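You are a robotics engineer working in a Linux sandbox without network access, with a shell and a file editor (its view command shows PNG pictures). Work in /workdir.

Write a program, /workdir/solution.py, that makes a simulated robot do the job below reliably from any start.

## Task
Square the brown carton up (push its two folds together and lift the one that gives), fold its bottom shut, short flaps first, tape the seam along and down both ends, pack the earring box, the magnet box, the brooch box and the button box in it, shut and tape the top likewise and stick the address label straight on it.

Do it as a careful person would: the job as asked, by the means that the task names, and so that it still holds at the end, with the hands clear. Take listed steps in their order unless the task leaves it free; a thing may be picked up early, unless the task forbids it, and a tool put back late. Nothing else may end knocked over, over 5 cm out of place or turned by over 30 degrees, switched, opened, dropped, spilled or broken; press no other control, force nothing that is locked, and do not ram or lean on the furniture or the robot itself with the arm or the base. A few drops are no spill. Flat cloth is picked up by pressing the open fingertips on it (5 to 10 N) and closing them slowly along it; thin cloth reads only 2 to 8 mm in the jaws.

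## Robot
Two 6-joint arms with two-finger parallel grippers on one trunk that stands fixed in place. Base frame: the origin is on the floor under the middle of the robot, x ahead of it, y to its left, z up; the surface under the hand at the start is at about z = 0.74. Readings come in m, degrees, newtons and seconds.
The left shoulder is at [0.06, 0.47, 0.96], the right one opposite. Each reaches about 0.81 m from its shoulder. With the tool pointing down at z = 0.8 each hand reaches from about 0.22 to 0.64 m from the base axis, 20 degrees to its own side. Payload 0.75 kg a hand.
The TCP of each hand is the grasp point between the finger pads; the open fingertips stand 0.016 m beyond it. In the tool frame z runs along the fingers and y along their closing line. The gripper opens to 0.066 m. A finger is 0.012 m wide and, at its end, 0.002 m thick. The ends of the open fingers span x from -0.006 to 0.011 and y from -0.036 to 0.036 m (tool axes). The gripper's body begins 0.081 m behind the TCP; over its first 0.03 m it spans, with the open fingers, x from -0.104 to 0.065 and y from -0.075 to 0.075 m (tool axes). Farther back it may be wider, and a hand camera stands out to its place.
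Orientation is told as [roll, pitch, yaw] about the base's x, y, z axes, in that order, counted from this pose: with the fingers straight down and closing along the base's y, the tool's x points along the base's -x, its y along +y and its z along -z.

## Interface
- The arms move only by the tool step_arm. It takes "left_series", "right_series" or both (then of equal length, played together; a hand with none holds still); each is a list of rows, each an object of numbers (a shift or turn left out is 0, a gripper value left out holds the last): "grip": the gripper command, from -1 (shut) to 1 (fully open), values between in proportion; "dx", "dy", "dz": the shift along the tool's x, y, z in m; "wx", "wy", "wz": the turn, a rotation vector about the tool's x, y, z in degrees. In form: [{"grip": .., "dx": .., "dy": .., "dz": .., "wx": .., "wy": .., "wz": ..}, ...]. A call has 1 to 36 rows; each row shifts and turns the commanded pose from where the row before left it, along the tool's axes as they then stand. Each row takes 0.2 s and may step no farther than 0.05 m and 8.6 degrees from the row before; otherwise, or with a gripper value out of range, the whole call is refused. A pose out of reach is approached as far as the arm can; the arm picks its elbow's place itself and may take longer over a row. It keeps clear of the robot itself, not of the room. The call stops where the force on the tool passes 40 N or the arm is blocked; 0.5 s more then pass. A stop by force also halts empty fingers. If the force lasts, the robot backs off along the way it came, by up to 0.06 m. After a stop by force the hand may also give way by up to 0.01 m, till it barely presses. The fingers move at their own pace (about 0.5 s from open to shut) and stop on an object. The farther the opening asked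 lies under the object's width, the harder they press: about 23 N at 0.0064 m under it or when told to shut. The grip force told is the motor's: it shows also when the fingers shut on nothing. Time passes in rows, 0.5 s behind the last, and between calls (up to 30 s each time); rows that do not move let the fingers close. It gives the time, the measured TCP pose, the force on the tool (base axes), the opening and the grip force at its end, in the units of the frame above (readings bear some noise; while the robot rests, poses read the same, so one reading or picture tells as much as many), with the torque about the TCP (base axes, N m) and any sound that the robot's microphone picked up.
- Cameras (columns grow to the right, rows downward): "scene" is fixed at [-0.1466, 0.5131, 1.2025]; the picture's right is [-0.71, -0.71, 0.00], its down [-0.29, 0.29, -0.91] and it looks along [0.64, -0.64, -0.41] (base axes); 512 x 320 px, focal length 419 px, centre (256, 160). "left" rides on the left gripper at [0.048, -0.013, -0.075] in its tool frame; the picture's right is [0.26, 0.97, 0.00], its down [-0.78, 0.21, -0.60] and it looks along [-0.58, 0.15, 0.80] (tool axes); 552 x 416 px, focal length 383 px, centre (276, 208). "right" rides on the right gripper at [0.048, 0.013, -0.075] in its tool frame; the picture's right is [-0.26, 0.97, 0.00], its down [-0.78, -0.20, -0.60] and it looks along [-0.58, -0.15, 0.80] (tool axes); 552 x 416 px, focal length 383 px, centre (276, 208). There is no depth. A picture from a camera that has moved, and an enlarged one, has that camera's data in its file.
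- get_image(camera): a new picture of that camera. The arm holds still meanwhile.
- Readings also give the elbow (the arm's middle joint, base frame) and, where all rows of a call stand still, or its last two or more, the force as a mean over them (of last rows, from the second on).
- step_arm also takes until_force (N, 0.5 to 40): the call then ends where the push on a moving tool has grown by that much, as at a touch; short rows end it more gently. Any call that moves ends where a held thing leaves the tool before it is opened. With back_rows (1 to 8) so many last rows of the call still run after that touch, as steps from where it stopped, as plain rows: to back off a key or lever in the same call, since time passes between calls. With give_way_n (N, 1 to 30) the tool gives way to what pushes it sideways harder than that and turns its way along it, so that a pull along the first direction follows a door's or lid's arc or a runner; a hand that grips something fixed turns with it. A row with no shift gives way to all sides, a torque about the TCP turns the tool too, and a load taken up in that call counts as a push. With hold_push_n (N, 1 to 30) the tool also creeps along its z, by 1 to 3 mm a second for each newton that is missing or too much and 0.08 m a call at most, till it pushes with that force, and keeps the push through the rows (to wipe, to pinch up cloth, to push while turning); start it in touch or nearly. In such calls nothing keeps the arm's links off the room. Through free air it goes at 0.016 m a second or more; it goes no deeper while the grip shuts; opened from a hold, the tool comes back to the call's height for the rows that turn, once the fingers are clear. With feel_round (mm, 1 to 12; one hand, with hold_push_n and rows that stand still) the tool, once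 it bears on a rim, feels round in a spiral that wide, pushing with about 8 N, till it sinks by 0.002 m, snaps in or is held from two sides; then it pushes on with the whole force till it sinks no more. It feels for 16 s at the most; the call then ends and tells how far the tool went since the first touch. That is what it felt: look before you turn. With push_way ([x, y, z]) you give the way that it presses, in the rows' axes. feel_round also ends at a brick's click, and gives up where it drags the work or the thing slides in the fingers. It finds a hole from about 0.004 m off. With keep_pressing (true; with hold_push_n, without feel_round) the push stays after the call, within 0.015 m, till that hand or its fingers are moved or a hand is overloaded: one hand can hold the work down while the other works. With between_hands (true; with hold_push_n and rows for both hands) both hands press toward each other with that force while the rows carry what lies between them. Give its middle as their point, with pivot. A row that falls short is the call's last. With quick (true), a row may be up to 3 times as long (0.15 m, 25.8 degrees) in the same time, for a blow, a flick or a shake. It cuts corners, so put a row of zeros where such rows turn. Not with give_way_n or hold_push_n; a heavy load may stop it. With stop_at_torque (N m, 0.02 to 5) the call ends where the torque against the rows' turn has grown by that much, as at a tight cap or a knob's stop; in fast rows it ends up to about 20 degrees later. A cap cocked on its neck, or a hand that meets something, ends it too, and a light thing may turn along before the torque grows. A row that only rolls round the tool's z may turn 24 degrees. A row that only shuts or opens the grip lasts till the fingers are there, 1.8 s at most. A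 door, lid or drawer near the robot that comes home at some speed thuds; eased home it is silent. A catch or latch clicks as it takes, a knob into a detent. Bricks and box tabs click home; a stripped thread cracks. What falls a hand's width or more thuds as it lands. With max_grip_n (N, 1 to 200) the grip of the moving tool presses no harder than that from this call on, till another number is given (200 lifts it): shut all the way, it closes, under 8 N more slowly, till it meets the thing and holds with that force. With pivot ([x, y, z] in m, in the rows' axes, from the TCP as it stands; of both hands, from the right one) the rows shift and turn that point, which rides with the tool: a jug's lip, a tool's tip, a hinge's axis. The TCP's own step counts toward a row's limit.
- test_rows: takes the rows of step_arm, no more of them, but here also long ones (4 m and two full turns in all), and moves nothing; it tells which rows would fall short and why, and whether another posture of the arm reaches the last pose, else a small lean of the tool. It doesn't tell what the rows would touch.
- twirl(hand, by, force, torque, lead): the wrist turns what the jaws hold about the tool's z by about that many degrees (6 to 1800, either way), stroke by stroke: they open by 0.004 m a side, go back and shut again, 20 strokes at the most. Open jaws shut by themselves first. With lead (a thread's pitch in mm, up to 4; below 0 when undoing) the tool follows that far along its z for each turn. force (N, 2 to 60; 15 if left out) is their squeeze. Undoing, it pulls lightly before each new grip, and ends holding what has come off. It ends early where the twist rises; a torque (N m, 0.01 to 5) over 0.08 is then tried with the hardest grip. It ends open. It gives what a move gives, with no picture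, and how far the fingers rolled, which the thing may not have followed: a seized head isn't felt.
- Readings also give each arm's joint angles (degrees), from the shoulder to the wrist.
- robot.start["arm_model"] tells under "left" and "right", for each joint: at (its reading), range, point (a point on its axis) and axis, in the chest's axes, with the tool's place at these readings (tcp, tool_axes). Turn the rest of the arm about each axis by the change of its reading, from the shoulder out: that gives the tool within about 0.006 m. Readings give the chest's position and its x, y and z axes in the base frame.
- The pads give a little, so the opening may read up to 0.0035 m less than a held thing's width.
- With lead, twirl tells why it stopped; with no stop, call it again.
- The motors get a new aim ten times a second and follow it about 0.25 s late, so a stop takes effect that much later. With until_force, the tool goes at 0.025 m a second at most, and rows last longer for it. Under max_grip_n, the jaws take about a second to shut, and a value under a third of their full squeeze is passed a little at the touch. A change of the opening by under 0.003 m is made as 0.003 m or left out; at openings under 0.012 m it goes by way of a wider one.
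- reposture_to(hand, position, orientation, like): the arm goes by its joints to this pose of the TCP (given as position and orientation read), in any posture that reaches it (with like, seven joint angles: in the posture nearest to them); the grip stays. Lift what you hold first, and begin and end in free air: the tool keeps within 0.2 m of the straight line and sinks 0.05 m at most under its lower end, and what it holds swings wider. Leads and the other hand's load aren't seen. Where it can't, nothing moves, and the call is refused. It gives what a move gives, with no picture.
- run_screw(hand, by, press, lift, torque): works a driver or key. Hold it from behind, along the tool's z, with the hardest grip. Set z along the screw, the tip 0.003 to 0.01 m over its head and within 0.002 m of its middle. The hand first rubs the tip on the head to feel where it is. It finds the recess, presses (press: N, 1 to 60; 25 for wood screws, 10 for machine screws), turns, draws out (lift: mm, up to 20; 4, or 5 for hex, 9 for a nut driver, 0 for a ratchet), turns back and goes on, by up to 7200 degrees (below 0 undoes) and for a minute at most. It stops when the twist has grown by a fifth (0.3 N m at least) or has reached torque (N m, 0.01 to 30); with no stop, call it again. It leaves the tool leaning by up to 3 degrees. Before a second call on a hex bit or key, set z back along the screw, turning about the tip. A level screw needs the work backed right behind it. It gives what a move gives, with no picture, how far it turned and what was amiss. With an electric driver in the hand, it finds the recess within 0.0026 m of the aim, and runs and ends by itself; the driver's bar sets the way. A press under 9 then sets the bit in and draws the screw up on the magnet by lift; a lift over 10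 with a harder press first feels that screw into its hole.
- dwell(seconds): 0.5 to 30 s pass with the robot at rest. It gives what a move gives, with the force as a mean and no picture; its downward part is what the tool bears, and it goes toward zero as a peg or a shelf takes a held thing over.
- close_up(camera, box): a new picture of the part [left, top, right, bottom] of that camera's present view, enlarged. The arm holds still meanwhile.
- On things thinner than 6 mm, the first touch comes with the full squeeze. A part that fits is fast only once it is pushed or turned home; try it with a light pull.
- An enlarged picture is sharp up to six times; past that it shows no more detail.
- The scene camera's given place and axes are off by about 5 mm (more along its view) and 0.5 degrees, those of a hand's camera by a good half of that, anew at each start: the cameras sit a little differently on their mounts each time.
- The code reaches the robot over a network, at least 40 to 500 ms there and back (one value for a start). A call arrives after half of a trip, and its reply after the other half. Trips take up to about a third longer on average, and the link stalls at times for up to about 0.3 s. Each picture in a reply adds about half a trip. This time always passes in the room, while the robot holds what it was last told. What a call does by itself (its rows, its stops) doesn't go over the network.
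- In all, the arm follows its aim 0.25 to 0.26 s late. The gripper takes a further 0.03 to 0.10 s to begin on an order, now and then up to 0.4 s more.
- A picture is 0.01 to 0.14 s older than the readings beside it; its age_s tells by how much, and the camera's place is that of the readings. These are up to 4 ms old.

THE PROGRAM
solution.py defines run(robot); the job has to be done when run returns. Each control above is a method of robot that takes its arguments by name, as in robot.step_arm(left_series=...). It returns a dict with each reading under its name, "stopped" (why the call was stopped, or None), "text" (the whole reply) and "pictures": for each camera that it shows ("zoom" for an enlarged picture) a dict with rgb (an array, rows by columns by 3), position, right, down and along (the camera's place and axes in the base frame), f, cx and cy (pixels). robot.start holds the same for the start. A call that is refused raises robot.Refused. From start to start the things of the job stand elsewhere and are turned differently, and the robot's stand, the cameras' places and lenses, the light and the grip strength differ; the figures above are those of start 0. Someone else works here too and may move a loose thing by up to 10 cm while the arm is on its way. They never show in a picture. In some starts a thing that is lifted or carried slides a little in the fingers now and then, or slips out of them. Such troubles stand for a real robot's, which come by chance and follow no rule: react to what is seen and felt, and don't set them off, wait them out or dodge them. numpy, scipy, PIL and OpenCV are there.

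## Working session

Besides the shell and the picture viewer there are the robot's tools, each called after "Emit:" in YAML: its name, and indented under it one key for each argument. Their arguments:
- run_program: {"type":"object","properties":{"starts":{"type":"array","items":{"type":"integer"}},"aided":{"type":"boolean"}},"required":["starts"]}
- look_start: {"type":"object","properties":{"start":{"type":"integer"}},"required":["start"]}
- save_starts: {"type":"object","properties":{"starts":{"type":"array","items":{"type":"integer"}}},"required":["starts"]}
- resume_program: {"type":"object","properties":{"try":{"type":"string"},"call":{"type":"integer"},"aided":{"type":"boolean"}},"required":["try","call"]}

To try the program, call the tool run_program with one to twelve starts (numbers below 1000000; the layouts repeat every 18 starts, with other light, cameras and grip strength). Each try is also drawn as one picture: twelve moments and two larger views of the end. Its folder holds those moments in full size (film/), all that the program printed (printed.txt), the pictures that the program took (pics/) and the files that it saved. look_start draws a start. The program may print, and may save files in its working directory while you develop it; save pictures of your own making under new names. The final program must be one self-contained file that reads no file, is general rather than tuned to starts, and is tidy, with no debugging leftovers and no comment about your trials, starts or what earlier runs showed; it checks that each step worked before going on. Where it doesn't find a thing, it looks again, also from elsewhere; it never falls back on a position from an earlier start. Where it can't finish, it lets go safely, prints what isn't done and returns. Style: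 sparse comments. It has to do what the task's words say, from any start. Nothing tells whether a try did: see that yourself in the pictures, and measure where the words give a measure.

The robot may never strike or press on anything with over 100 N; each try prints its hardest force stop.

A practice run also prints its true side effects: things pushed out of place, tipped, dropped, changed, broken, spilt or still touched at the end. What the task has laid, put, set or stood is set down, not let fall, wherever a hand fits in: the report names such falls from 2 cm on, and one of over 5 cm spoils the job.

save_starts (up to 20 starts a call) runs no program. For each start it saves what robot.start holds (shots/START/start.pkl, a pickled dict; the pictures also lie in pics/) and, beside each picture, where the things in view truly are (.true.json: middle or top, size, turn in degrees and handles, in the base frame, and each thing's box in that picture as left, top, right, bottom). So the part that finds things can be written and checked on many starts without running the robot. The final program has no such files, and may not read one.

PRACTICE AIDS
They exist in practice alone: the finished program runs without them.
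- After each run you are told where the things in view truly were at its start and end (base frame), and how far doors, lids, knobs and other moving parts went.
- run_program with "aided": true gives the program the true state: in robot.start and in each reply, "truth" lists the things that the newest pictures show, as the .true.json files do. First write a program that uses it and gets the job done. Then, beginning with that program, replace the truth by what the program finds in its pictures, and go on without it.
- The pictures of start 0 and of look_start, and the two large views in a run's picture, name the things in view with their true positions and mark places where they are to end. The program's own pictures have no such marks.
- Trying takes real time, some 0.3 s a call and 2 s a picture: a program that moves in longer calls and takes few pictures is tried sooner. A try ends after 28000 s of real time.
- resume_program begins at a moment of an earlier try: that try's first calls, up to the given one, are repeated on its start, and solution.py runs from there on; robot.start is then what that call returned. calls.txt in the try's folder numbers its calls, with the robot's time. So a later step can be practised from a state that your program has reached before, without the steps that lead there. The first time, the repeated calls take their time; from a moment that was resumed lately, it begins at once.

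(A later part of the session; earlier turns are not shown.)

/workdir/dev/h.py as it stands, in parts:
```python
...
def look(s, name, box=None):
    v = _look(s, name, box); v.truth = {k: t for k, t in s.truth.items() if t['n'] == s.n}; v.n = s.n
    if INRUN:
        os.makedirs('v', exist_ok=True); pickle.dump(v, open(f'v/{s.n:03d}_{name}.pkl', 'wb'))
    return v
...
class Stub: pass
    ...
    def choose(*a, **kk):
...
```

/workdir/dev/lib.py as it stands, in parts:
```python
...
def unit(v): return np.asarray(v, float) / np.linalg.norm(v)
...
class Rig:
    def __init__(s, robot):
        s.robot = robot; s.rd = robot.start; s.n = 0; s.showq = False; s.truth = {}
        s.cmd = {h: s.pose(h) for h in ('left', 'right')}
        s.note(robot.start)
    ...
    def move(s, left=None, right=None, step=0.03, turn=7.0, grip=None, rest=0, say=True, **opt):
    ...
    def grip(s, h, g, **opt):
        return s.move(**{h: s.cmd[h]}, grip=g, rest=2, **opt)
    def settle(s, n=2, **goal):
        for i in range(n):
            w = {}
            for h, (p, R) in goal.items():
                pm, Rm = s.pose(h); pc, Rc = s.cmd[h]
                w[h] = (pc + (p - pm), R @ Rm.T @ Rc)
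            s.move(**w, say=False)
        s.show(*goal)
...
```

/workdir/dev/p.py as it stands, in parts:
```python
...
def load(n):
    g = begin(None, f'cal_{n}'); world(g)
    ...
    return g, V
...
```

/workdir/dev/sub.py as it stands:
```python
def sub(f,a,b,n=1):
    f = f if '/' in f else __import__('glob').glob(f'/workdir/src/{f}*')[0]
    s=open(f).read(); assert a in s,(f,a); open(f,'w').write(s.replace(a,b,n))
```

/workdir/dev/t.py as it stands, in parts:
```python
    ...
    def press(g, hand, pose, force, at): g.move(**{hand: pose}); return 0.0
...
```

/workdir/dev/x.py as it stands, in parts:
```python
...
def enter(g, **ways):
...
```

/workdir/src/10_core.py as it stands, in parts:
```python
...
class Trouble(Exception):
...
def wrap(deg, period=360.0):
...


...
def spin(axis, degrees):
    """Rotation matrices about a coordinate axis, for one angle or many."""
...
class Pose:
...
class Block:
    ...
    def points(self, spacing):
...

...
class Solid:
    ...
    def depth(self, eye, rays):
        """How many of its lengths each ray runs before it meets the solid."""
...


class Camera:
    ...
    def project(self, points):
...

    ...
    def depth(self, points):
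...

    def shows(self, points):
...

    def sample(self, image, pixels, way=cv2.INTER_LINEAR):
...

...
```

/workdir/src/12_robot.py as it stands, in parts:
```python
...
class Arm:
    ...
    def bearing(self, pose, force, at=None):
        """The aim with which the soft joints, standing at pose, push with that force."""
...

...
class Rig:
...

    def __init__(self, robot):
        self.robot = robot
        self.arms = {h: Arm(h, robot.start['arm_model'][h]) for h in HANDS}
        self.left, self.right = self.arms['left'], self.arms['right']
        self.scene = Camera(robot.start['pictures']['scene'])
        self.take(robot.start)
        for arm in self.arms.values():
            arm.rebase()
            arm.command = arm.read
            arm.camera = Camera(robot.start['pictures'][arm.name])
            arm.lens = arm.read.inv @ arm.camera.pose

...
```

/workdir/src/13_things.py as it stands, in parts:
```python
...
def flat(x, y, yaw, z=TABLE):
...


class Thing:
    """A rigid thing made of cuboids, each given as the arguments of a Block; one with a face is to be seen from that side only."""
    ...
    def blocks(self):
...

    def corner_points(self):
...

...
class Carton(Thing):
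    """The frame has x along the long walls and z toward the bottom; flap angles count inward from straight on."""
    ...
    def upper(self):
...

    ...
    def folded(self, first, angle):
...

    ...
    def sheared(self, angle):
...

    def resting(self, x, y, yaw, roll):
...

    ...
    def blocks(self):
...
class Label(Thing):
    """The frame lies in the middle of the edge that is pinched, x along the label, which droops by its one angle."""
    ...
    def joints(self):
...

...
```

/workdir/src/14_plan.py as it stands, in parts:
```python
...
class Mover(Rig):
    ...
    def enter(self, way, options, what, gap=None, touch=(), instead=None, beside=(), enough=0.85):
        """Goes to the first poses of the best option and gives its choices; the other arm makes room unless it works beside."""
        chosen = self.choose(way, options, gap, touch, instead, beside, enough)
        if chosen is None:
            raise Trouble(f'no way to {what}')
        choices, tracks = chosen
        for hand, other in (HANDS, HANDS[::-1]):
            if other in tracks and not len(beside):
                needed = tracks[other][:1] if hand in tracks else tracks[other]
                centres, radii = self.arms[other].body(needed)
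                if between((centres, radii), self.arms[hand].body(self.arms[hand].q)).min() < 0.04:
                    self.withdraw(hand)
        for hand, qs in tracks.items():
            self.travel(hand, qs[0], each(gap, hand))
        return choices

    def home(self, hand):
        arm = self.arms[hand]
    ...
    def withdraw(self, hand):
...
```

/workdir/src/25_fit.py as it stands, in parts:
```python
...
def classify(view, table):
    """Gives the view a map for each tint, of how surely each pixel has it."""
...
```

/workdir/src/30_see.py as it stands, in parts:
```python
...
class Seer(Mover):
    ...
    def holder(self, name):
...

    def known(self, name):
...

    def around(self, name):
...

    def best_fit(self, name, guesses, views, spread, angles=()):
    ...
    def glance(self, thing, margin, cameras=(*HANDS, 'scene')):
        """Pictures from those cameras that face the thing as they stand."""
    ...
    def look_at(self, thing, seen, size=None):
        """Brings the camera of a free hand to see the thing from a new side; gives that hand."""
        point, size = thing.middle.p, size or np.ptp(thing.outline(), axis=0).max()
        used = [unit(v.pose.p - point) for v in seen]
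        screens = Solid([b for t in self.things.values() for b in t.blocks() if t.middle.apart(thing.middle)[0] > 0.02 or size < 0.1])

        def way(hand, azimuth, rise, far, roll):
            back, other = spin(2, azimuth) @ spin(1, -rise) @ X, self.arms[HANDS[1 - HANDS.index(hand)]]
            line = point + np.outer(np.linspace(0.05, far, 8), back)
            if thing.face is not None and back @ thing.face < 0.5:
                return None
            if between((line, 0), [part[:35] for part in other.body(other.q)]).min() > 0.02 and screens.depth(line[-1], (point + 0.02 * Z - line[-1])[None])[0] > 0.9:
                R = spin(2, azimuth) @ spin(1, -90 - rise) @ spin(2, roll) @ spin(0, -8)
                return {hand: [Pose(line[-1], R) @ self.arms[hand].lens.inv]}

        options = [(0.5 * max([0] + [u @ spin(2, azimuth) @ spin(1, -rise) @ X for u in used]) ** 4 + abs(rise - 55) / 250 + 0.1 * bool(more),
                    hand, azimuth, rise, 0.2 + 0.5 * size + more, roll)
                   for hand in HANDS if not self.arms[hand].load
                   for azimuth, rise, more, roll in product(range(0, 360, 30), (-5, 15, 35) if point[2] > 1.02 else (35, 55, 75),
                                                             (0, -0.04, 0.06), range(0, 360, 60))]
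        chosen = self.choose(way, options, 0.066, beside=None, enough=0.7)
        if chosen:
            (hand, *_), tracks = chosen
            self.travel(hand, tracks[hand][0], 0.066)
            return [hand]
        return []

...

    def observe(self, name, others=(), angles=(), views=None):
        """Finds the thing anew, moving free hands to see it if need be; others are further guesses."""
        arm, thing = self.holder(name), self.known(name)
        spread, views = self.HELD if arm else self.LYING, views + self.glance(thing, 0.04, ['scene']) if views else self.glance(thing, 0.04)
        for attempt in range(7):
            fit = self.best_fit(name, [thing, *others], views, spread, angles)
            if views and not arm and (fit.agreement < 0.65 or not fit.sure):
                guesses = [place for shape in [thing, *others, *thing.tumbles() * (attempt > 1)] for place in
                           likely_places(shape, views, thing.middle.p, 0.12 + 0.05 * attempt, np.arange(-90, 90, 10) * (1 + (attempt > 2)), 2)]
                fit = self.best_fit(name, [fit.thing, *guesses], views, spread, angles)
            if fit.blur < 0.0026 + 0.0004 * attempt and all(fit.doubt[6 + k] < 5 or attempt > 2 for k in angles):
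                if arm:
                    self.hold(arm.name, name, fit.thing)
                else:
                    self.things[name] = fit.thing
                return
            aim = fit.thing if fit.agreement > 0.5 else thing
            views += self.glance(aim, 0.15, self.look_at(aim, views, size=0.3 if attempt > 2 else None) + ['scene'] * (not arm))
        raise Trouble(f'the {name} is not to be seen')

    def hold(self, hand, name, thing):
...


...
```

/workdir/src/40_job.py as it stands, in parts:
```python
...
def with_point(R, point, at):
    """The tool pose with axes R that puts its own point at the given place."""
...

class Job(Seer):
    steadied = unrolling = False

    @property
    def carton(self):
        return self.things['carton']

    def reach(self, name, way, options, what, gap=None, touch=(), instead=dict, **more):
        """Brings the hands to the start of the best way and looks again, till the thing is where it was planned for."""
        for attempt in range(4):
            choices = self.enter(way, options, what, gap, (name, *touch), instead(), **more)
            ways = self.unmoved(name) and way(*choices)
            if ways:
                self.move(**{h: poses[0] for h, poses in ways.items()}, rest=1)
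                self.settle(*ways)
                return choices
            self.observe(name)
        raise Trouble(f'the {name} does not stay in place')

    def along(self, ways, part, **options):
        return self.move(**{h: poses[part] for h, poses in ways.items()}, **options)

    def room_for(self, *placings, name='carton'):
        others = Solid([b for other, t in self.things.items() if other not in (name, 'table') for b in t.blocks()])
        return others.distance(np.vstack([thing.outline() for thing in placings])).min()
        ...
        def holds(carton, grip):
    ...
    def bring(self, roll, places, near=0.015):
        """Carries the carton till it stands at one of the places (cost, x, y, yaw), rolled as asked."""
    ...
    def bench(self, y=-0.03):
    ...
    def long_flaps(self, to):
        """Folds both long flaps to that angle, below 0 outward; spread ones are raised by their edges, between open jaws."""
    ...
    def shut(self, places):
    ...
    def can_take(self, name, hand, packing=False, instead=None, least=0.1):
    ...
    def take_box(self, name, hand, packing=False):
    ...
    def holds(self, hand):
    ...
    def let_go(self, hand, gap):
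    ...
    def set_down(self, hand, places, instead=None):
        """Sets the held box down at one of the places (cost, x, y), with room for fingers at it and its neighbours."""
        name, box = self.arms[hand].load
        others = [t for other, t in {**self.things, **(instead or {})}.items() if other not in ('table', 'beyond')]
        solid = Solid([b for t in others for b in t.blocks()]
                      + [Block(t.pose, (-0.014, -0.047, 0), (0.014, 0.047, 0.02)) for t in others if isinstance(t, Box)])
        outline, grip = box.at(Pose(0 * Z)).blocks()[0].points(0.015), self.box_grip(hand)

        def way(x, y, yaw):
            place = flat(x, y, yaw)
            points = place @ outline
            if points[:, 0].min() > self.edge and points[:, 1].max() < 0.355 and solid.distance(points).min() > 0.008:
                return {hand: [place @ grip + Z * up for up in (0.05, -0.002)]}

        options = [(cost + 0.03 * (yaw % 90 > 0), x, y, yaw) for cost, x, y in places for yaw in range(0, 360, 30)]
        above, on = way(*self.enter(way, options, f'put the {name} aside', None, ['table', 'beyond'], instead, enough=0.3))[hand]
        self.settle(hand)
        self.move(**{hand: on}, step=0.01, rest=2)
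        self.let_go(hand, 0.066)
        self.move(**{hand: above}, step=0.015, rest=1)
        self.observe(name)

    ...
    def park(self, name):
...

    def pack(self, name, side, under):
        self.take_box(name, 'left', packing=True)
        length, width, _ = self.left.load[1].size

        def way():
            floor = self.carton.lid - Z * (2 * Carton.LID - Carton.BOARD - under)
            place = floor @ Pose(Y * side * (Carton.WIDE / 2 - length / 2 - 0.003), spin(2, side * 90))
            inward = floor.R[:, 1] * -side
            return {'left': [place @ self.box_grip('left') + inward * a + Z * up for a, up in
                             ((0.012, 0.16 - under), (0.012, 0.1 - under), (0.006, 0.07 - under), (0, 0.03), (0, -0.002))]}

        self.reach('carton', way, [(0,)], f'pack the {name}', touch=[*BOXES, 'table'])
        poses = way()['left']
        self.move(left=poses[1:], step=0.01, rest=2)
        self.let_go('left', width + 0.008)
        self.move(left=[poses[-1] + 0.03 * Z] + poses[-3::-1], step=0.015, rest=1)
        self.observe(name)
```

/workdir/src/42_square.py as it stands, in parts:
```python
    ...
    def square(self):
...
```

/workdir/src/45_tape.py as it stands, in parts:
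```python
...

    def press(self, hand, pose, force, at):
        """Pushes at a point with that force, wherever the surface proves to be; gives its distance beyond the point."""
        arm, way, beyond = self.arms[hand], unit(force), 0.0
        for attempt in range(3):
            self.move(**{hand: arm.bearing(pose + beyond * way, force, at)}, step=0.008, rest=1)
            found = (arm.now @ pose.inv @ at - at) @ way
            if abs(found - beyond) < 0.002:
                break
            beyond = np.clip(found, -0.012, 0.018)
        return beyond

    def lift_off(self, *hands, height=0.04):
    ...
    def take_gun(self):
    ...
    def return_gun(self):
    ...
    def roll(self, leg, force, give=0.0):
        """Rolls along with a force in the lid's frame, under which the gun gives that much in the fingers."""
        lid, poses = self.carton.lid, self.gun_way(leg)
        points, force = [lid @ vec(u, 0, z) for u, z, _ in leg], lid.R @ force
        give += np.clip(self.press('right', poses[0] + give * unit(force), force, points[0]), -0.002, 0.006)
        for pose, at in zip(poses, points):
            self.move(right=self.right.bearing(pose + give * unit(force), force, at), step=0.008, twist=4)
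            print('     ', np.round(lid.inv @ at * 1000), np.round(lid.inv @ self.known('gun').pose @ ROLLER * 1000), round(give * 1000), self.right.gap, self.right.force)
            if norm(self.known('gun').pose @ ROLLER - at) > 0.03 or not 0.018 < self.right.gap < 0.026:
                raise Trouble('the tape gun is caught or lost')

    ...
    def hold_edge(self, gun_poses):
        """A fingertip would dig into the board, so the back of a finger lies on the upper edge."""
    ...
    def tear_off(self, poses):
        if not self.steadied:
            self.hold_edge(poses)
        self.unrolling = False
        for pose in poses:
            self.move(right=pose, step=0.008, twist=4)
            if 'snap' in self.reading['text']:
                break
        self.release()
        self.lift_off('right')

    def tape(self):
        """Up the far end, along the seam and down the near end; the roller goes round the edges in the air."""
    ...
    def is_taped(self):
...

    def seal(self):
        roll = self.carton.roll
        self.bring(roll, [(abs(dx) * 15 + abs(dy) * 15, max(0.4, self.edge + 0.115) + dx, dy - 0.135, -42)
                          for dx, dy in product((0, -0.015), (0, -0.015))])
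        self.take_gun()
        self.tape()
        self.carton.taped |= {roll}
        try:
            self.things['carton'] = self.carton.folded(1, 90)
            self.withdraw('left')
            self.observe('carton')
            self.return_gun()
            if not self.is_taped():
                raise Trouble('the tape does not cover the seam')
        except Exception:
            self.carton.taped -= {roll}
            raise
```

```bash
cd /workdir; cat src/20_calib.py; grep -h "^      \[-121" runs/07[12]_start1/log.txt | head -20; ls runs/065_start1/v | head -3; du -sh runs ck; df -h /workdir | tail -1; nproc; uptime
```

```text
# ---------------------------------------------------------------- calibration

def features(view):
    grey = cv2.cvtColor(view.rgb, cv2.COLOR_RGB2GRAY)
    grey = cv2.convertScaleAbs(grey, alpha=200.0 / max(np.percentile(grey, 98), 20))
    points, marks = cv2.SIFT_create(1500, contrastThreshold=0.012).detectAndCompute(grey, (view.free > 8).astype(np.uint8))
    if marks is None:
        return np.zeros((0, 2)), np.zeros((0, 128), np.float32)
    return np.array([k.pt for k in points]) - 0.25, np.sqrt(marks / (marks.sum(1, keepdims=True) + 1e-9))


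def link_features(views, found, slack):
    """Tracks of features that look alike and whose rays meet within slack (radians)."""
    rays = [v.rays(f[0]) for v, f in zip(views, found)]
    rays = [r / np.linalg.norm(r, axis=1, keepdims=True) for r in rays]
    links = []
    for i, a in enumerate(views):
        for j, b in enumerate(views[:i]):
            base = b.pose.p - a.pose.p
            if min(len(rays[i]), len(rays[j])) < 2 or norm(base) < 0.01:
                continue
            cost = 2 - 2 * found[i][1] @ found[j][1].T
            planes = np.cross(base, rays[i])
            planes /= np.linalg.norm(planes, axis=1, keepdims=True)
            cost[np.abs(planes @ rays[j].T) > slack] = 4
            best = cost.argmin(1)
            two = np.partition(cost, 1, axis=1)
            own = np.arange(len(best))
            good = (two[:, 0] < 0.55 * np.minimum(two[:, 1], 0.45)) & (cost.argmin(0)[best] == own)
            own, best = own[good], best[good]
            if slack > 0.02:
                if len(own) < 10:
                    continue
                flat = lambda v, px: (px - v.centre) / v.f
                kept = cv2.findEssentialMat(flat(a, found[i][0][own]), flat(b, found[j][0][best]), np.eye(3),
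                                            cv2.RANSAC, 0.999, 1.2 / a.f)[1]
                if kept is None or kept.sum() < 10:
                    continue
                own, best = own[kept[:, 0] > 0], best[kept[:, 0] > 0]
            links += [((i, int(m)), (j, int(n))) for m, n in zip(own, best)]
    groups = {}
    for a, b in links:
        ga, gb = groups.setdefault(a, {a[0]: a[1]}), groups.setdefault(b, {b[0]: b[1]})
        if ga is not gb and not ga.keys() & gb.keys():
            ga.update(gb)
            groups.update({item: ga for item in gb.items()})
    points, sightings = [], []
    for group in {id(g): g for g in groups.values()}.values():
        across = [np.eye(3) - np.outer(rays[i][k], rays[i][k]) for i, k in group.items()]
        if np.linalg.eigvalsh(sum(across))[0] < 0.01:
            continue
        p = np.linalg.solve(sum(across), sum(Q @ views[i].pose.p for Q, i in zip(across, group)))
        if TABLE - 0.08 < p[2] < 1.1 and 0.2 < p[0] < 1.0:
            sightings += [(i, len(points), *found[i][0][k]) for i, k in group.items()]
            points.append(p)
    return np.array(points), np.array(sightings)


def adjust(rig, views, points, sightings, blur):
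    """Bundle adjustment of the joint offsets, the camera mounts and the scene camera."""
    which, point, pixels = sightings[:, 0].astype(int), sightings[:, 1].astype(int), sightings[:, 2:]
    focal = np.array([v.f for v in views])[which, None]
    centre = np.array([v.centre for v in views])[which]
    spread = np.r_[np.tile([1.0, 1.0, 1.0, 3.0, 3.0, 4.0] + [0.004] * 3 + [0.25] * 3, 2), [0.007] * 3, [0.5] * 3]
    scene_told = Camera(rig.robot.start['pictures']['scene']).pose

    def state():
        parts = [np.r_[a.offset, a.mount.p, rotvec(a.mount.R)] for a in rig.arms.values()]
        d = scene_told.inv @ rig.scene.pose
        return np.r_[parts[0], parts[1], d.p, rotvec(d.R)]

    def apply(x):
        for arm, v in zip(rig.arms.values(), x[:24].reshape(2, 12)):
            arm.offset, arm.mount = v[:6].copy(), Pose(v[6:9], turn(v[9:]))
        rig.scene.pose = scene_told @ Pose(x[24:27], turn(x[27:]))
        for v in views:
            v.pose = rig.scene.pose if v.name == 'scene' else rig.arms[v.name].true_camera(v.told, v.read_q)

    x = state()
    for step in range(24):
        apply(x)
        moves = np.zeros((len(views), 6, 30))
        for v, m in zip(views, moves):
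            first = {'left': 6, 'right': 18, 'scene': 24}[v.name]
            m[:3, first:first + 3], m[3:, first + 3:first + 6] = v.pose.R, np.radians(v.pose.R)
            if v.name != 'scene':
                arm = rig.arms[v.name]
                _, directions, pivots = arm.chain(v.read_q + arm.offset)
                m[:, first - 6:first] = np.radians(np.c_[np.cross(directions, v.pose.p - pivots), directions].T)
        R = np.array([v.pose.R for v in views])[which]
        d = points[point] - np.array([v.pose.p for v in views])[which]
        local = np.einsum('nji,nj->ni', R, d)
        depth = np.maximum(local[:, 2:], 0.02)
        error = centre + focal * local[:, :2] / depth - pixels
        miss = np.linalg.norm(error, axis=1)
        scale = max(0.6, blur * 0.75 ** step)
        weight = (local[:, 2] > 0.03) / (1 + (miss / scale / 2) ** 2) / scale
        lens = np.zeros((len(d), 2, 3))
        lens[:, 0, 0] = lens[:, 1, 1] = 1
        lens[:, :, 2] = -local[:, :2] / depth
        by_point = np.einsum('nij,nkj->nik', lens * (focal / depth * weight[:, None])[:, :, None], R)
        by_rig = np.concatenate([-by_point, np.cross(by_point, d[:, None, :])], 2) @ moves[which]
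        V = np.tile(np.eye(3) * 100.0, (len(points), 1, 1))
        W, g = np.zeros((len(points), 30, 3)), np.zeros((len(points), 3))
        r = error * weight[:, None]
        np.add.at(V, point, by_point.transpose(0, 2, 1) @ by_point)
        np.add.at(W, point, by_rig.transpose(0, 2, 1) @ by_point)
        np.add.at(g, point, np.einsum('nij,ni->nj', by_point, r))
        Vi = np.linalg.inv(V)
        J = by_rig.reshape(-1, 30)
        trust = 0.25
        H = trust * (J.T @ J - np.einsum('pik,pjk->ij', W @ Vi, W)) + np.diag(spread ** -2.0)
        b = trust * (J.T @ r.ravel() - np.einsum('pik,pk->i', W @ Vi, g)) + x / spread ** 2
        dx = -np.linalg.solve(H, b)
        points = points - np.einsum('pij,pj->pi', Vi, g + dx @ W)
        x = x + dx
    apply(x)
    return points, miss, np.linalg.inv(H)


def calibrate(rig, views):
    """Returns the landmarks, how many sightings agree per view, and the uncertainty."""
    found = [features(v) for v in views]
    for slack, blur in ((0.17, 25.0), (0.012, 3.0), (0.005, 1.0)):
        points, sightings = link_features(views, found, slack)
        if len(points) < 30:
            raise Trouble('too little is seen to calibrate the arms')
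        points, miss, covariance = adjust(rig, views, points, sightings, blur)
    good = sightings[miss < 1.2].astype(int)
    for arm in rig.arms.values():
        arm.rebase()
    return points[np.bincount(good[:, 1], minlength=len(points)) >= 3], np.bincount(good[:, 0], minlength=len(views)), covariance


SURVEY = {
    'left': [(-61, -18, 122, 22, 26, -78), (-60, -20, 142, 44, 29, -71), (-24, 9, 82, -32, 93, -51),
             (-33, 26, 65, -40, 97, -66), (-29, 29, 57, -16, 93, 16), (-27, 39, 61, -40, 102, 28),
             (-1, 31, 76, -54, 108, 58), (10, 11, 122, -57, 77, 19), (-39, -12, 125, -71, 22, -26),
             (-47, -7, 130, -17, 22, 39), (4, -18, 152, -77, 49, 75)],
    'right': [(24, 25, 75, 39, 87, 20), (5, -7, 102, 34, 83, 76), (-28, -2, 98, 37, 94, 43),
              (-9, 16, 86, 63, 102, 3), (-44, -27, 119, 44, 80, -61), (-34, -16, 128, 38, 83, -90),
              (24, -33, 151, 73, 23, -38), (51, 7, 93, 5, 71, -30), (46, 7, 75, -18, 97, -38),
              (60, 16, 59, -18, 108, 41), (67, -23, 126, -45, 38, 125)]}


def survey(rig):
    """Looks over the table from many postures and calibrates on what is seen."""
    for hand, arm in rig.arms.items():
        rig.reposture(hand, arm.inverse(Pose((0.33, 0.2 * arm.side, 1.07), DOWN), vec(0, 0, 90, 0, 90, 0)))
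    views = []
    for left, right in zip(SURVEY['left'], SURVEY['right']):
        rig.swing(left=vec(*left), right=vec(*right), rest=2)
        views += [rig.look(h) for h in HANDS]
    views.append(rig.look('scene'))
    return views, calibrate(rig, views)[0]
      [-121.    0.  -12.] [-112.    0.  -12.] 8 0.0218 [-4.6 18.8 -6. ]
      [-121.    0.  -30.] [-112.    1.  -30.] 8 0.0218 [-3.8  2.9  1. ]
      [-121.    0.  -45.] [-111.   -1.  -46.] 8 0.0222 [-3.   4.1  0.1]
      [-121.    0.  -60.] [-111.   -1.  -61.] 8 0.0222 [-3.9  3.5  1.4]
      [-121.    0.  -76.] [-110.   -0.  -78.] 8 0.0222 [-3.5  3.5  0.5]
004_left.pkl
005_right.pkl
007_left.pkl
2.8G	runs
1.9G	ck
/dev/vda        252G  6.1G   76G   8% /
2
 03:38:06 up  1:12,  0 users,  load average: 0.00, 0.01, 0.00
```

```bash
cd /workdir; cat > tmp/e.py <<'E'
from sub import sub
# pressing
sub('45', '''    def press(self, hand, pose, force, at):''', '''    def press(self, hand, pose, force, at, most=0.018):''')
sub('45', '''            if abs(found - beyond) < 0.002:
                break
            beyond = np.clip(found, -0.012, 0.018)
''', '''            if abs(min(found, most) - beyond) < 0.002:
                break
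            beyond = np.clip(found, -0.012, most)
''')
sub('45', "give += np.clip(self.press('right', poses[0] + give * unit(force), force, points[0]), -0.002, 0.006)",
          "give += max(self.press('right', poses[0] + give * unit(force), force, points[0], 0.003), -0.002)")
sub('45', '''        if not self.steadied:
            self.hold_edge(poses)
        self.unrolling = False
        for pose in poses:
            self.move(right=pose, step=0.008, twist=4)
            if 'snap' in self.reading['text']:
                break
''', '''        for pose in poses:
            self.move(right=pose, step=0.008, twist=4)
            if 'snap' in self.reading['text']:
                break
        self.unrolling = False
''')
sub('45', '''        roll = self.carton.roll
        self.bring(roll, [(abs(dx) * 15 + abs(dy) * 15, max(0.4, self.edge + 0.115) + dx, dy - 0.135, -42)
                          for dx, dy in product((0, -0.015), (0, -0.015))])
        self.take_gun()
        self.tape()
        self.carton.taped |= {roll}
        try:
            self.things['carton'] = self.carton.folded(1, 90)
            self.withdraw('left')
            self.observe('carton')
            self.return_gun()
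            if not self.is_taped():
                raise Trouble('the tape does not cover the seam')
        except Exception:
            self.carton.taped -= {roll}
            raise
''', '''        for attempt in range(4):
            if self.carton.upper[::2].min() > 80 and self.is_taped():
                self.things['carton'] = self.carton.folded(0, 90).folded(1, 90)
                self.carton.taped |= {self.carton.roll}
                return
            if attempt < 3:
                self.bring(self.carton.roll, self.station())
                self.take_gun()
                self.tape()
                self.things['carton'] = self.carton.folded(1, 90)
                self.withdraw('left')
                self.observe('carton')
                self.return_gun()
        raise Trouble('the tape does not cover the seam')
''')
sub('45', '''    def seal(self):
''', '''    def station(self):
        return [(abs(dx) * 15 + abs(dy) * 15, max(0.4, self.edge + 0.115) + dx, dy - 0.135, -42) for dx, dy in product((0, -0.015), (0, -0.015))]

    def seal(self):
''')
# looking
sub('30', '''        chosen = self.choose(way, options, 0.066, beside=None, enough=0.7)
''', '''        platform = Thing(Pose(0 * Z), [((-0.4, -0.7, 0), (0.2, 0.7, 0.92))])
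        chosen = self.choose(way, options, 0.066, instead={'platform': platform}, beside=None, enough=0.7)
''')
sub('30', '''    def observe(self, name, others=(), angles=(), views=None):
        """Finds the thing anew, moving free hands to see it if need be; others are further guesses."""
        arm, thing = self.holder(name), self.known(name)
        spread, views = self.HELD if arm else self.LYING, views + self.glance(thing, 0.04, ['scene']) if views else self.glance(thing, 0.04)
''', '''    def review(self):
        """One look over the table; what someone has moved is found anew."""
        view = classify(self.look('scene'), self.tables['scene'])
        for name in self.things.keys() & {'carton', 'gun', 'feeder', *BOXES}:
            thing = self.things[name]
            fit = Fit(thing, [view], self.around(name), np.r_[self.UNMOVED, np.minimum(thing.play, 3)], reach=0.01)
            if len(fit.hits) > 9 and fit.hits.mean() < 0.2:
                with suppress(Trouble):
                    self.follow(name)

    def follow(self, name):
        before = self.things[name].pose
        self.observe(name)
        if name == 'gun':
            self.gun_home = self.things[name].pose @ before.inv @ self.gun_home

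    def contains(self, name):
        """Whether the colour of that box shows inside the open carton."""
        carton = self.things['carton']
        inside = Thing(carton.lid - 0.06 * Z, [((-0.1, -0.07, 0), (0.1, 0.07, 0))])
        inside.face, spots, walls = Z, inside.blocks()[0].points(0.005), Solid(carton.blocks())
        views, cameras = [], HANDS
        for attempt in range(3):
            for view in self.glance(inside, 0.02, cameras):
                shown = spots[view.shows(spots) & (walls.depth(view.pose.p, spots - view.pose.p) > 1)]
                if len(shown) and (view.sample(view.tints[name], view.project(shown)) > 0.6).sum() > 15:
                    return True
                views.append(view)
            cameras = attempt < 2 and self.look_at(inside, views)
        return False

    def check_grip(self, name):
        """Notes how a held thing has slid in the fingers, if that shows without moving."""
        fit = self.best_fit(name, [self.known(name)], self.glance(self.known(name), 0.02, [self.holder(name).name, 'scene']), self.HELD)
        if fit.agreement > 0.6:
            self.hold(self.holder(name).name, name, fit.thing)

    def observe(self, name, others=(), angles=()):
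        """Finds the thing anew, moving free hands to see it if need be; others are further guesses."""
        arm, thing = self.holder(name), self.known(name)
        spread, views = self.HELD if arm else self.LYING, self.glance(thing, 0.04)
''')
sub('40', '''        for attempt in range(4):
            choices = self.enter(way, options, what, gap, (name, *touch), instead(), **more)
''', '''        self.review()
        for attempt in range(4):
            choices = self.enter(way, options, what, gap, (name, *touch), instead(), **more)
''')
sub('40', '''                return choices
            self.observe(name)
''', '''                return choices
            self.follow(name)
''')
sub('40', '''    def pack(self, name, side, under):
        self.take_box(name, 'left', packing=True)
        length, width, _ = self.left.load[1].size
''', '''    def pack(self, name):
        """Sets the box on the lower of two stacks, which stand in the middle to leave the short flaps room."""
        if not self.can_take(name, 'left', packing=True):
            self.park(name)
        self.take_box(name, 'left', packing=True)
        length, width, height = self.left.load[1].size
        side, under = min(self.stacks.items(), key=lambda stack: stack[1])
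''')
sub('40', '''        poses = way()['left']
        self.move(left=poses[1:], step=0.01, rest=2)
        self.let_go('left', width + 0.008)
        self.move(left=[poses[-1] + 0.03 * Z] + poses[-3::-1], step=0.015, rest=1)
        self.observe(name)
''', '''        self.check_grip(name)
        self.enter(way, [(0,)], f'pack the {name}', touch=[*BOXES, 'carton', 'table'])
        poses = way()['left']
        self.move(left=poses[1:], step=0.01, rest=2)
        self.let_go('left', width + 0.008)
        self.move(left=[poses[-1] + 0.03 * Z] + poses[-3::-1], step=0.015, rest=1)
        if self.find_box(name):
            self.stacks[side] += height

    def find_box(self, name):
        """Strikes the box off if it is in the carton, and tells so; else finds it outside."""
        if self.carton.roll == -180 and self.contains(name):
            return bool(self.things.pop(name))
        self.observe(name)
''')
sub('40', '''    steadied = unrolling = False
''', '''    def __init__(self, robot):
        super().__init__(robot)
        self.steadied = self.unrolling = False
        self.stacks = {1: 0.0, -1: 0.0}
''')
sub('40', '''        name, box = self.arms[hand].load
        others =''', '''        self.check_grip(self.arms[hand].load[0])
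        name, box = self.arms[hand].load
        others =''')
E
PYTHONPATH=dev python3 tmp/e.py
cat > src/48_label.py <<'E'

    # ------------------------------------------------------------ label

    PINCHES = [(abs(tilt - 22) / 50, tilt, twist) for tilt in (22, 28, 35) for twist in (90, -90)]

    def pinched(self, tilt):
        """The frame of the label on the feeder, once the fingers have bent its free end up."""
        return self.things['feeder'].pose @ with_point(spin(2, 90) @ spin(1, tilt), 0.014 * X, vec(0, -0.0695, 0.0755))

    def pinch_way(self, tilt, twist):
        on = self.pinched(tilt) @ with_point(spin(1, -90) @ DOWN @ spin(2, twist), TIP, 0.014 * X)
        back = -self.things['feeder'].pose.R[:, 1]
        return {'left': [on + 0.04 * back + 0.004 * Z, on, on + 0.008 * back + 0.035 * Z, on + 0.03 * back + 0.08 * Z]}

    def take_label(self):
        self.pinch = self.reach('feeder', self.pinch_way, self.PINCHES, 'take the label', 0.022)
        _, on, *away = self.pinch_way(*self.pinch)['left']
        self.move(left=on, step=0.008, rest=1)
        self.settle('left')
        self.grip('left', 0, rest=4, max_grip_n=200)
        self.hold('left', 'label', Label(self.left.now @ on.inv @ self.pinched(self.pinch[0]), 14))
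        self.move(left=away, step=0.008, rest=1)

    def return_label(self):
        way = lambda: {'left': self.pinch_way(*self.pinch)['left'][::-1]}
        self.enter(way, [(0,)], 'put the label back', touch=['feeder'])
        self.along(way(), np.s_[1:3], step=0.008, rest=1)
        self.let_go('left', 0.022)
        self.along(way(), np.s_[3:], step=0.005, rest=1)

    def label_way(self, side, tilt):
        """The label's far end comes down first, and the rest is laid down in an arc round it."""
        label = self.left.load[1]
        touching = with_point(spin(1, tilt), label.pose.inv @ label.joints()[-1].p, 0 * Z)
        arc = [Pose((-np.sqrt(0.1128 ** 2 - z * z), 0, z), touching.R) for z in np.linspace(touching.p[2], 0.016, 7)]
        place = self.carton.lid @ Pose((Label.LONG / 2, side * 0.034, 0))
        return {'left': [place @ pose @ label.pose.inv for pose in [touching + 0.025 * Z, touching + 0.003 * Z] + arc[1:]]}

    def dab(self, lean, u, v):
        """The right fingertips, 0.04 apart, stand on either side of this place, counted from the label's middle."""
        middle = flat(*self.things['label'].middle.p[:2], self.carton.yaw, self.carton.lid.p[2])
        return middle @ with_point(spin(0, lean) @ spin(2, 90) @ DOWN, TIP + 0.006 * X, vec(u, v, 0))

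    def press_label(self):
        """Holds the far half of the label down; gives the lean, and how far the surface lies beyond its aim."""
        way = lambda lean: {'right': [self.dab(lean, 0.025, 0) + Z * up for up in (0.04, 0)]}
        options = [(abs(lean - 30) / 100, lean) for lean in (30, 20, 40)]
        lean, = self.enter(way, options, 'press the label down', 0.04, ['carton', 'label'], beside=[self.left.q])
        self.settle('right')
        on = self.dab(lean, 0.025, 0)
        return lean, self.press('right', on, -12 * Z, on @ TIP, 0.008)

    def lay_label(self):
        options = [(abs(tilt - 27) / 40 + 0.1 * (side > 0), side, tilt) for side in (1, -1) for tilt in (27, 33, 40)]
        self.enter(self.label_way, options, 'hold the label up', touch=['carton'])
        self.observe('label')
        side, tilt = self.reach('carton', self.label_way, options, 'lay the label')
        poses = self.label_way(side, tilt)['left']
        self.move(left=poses[1], step=0.008, rest=1)
        self.settle('left')
        self.move(left=poses[2:], step=0.006, rest=1)
        self.settle('left')
        self.left.load, self.left.held = None, np.zeros((0, 4))
        self.things['label'] = Label(self.carton.lid @ Pose((-Label.LONG / 2, side * 0.034, 0.0003)))
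        try:
            self.press_label()
        finally:
            self.move(left=poses[-1] + 0.004 * Z, grip=-0.6, rest=3)
            self.move(left=poses[-1] + 0.008 * Z - 0.045 * self.carton.lid.R[:, 0], step=0.005, rest=1)
        self.lift_off('right', height=0.03)
        self.withdraw('left')

    def stick_label(self):
        if 'label' not in self.things:
            self.bring(-180, self.station(), near=0.03)
            if not self.left.load:
                self.take_label()
            self.lay_label()
        self.observe('label')
        lean, beyond = self.press_label()
        for v, u in product((0.022, 0, -0.024), (0.028, 0.009, -0.009, -0.028)):
            on = self.dab(lean, u, v) - beyond * Z
            self.move(right=[self.right.now + 0.015 * Z, on + 0.015 * Z, on, self.right.bearing(on, -12 * Z, on @ TIP)], step=0.012, rest=2)
        self.lift_off('right')
        self.observe('carton')
        self.observe('label')
        label = self.things['label']
        outside = np.abs(self.carton.lid.inv @ label.corner_points()) - (Carton.END, Carton.SIDE, 0.002)
        if outside.max() > 0.003 or abs(wrap(label.yaw - self.carton.yaw, 90)) > 5:
            raise Trouble('the label does not lie straight on the top')
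E
cat > src/49_work.py <<'E'

    # ------------------------------------------------------------ the whole

    PACKING = [(abs(y - 0.04) * 4 + (0.385 - x) * 4 + abs(yaw + 84) / 150, x, y, yaw)
               for x, y, yaw in product((0.385, 0.37), (0.04, 0.03), (-84, -77))]

    def open_carton(self):
        """The carton as it will stand to be packed."""
        place = self.PACKING[0][1:]
        return self.carton.sheared(90).resting(*place, 0).folded(0, -35).folded(1, 0).resting(*place, 0)

    def clear_boxes(self):
        for attempt in range(8):
            waiting = [name for name in BOXES if self.things[name].pose.p[1] < 0.195
                       or not self.can_take(name, 'left', True, {'carton': self.open_carton()}, 0.3 if attempt < 5 else 0.1)]
            if not waiting:
                return
            self.park(max(waiting, key=lambda name: self.things[name].pose.p[1] + bool(self.can_take(name, 'left'))))

    def erect(self):
        if self.carton.roll == 90:
            self.square()
        self.bring(0, self.bench())

    def fill(self):
        for name in BOXES:
            for attempt in range(3):
                if name in self.things:
                    spread = self.carton.upper[::2].max() < -28
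                    self.bring(-180, self.PACKING, near=0.025 if spread else 0.01)
                    if not spread:
                        self.long_flaps(-75)
                    self.pack(name)
            if name in self.things:
                raise Trouble(f'the {name} does not get into the carton')

    def steps(self):
        return [('find the things', self.explore), ('make room', self.clear_boxes), ('square the carton up', self.erect),
                ('fold the bottom shut', lambda: self.shut(self.bench())), ('tape the bottom', self.seal),
                ('turn the carton over', lambda: self.bring(-180, self.bench())), ('pack the boxes', self.fill),
                ('fold the top shut', lambda: self.shut(self.PACKING)), ('tape the top', self.seal), ('stick the label on', self.stick_label)]

    def back_off(self):
        """Takes the hands off whatever they touch; gives the names of what has slipped out of them."""
        lost = []
        for hand, arm in self.arms.items():
            if arm.load and arm.load[0] != 'label' and not self.holds(hand):
                name, thing = arm.load[0], self.known(arm.load[0])
                self.let_go(hand, 0.055)
                self.things[name] = thing.at(flat(*thing.pose.p[:2], thing.yaw, self.gun_home.p[2] if name == 'gun' else TABLE))
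                lost.append(name)
        if self.unrolling:
            self.unrolling = False
            out = unit((self.right.load and self.known('gun').pose @ ROLLER - self.carton.lid.p + 1e-6) is not None and Z)
        return lost
E
echo
```

```text
(no output)
```

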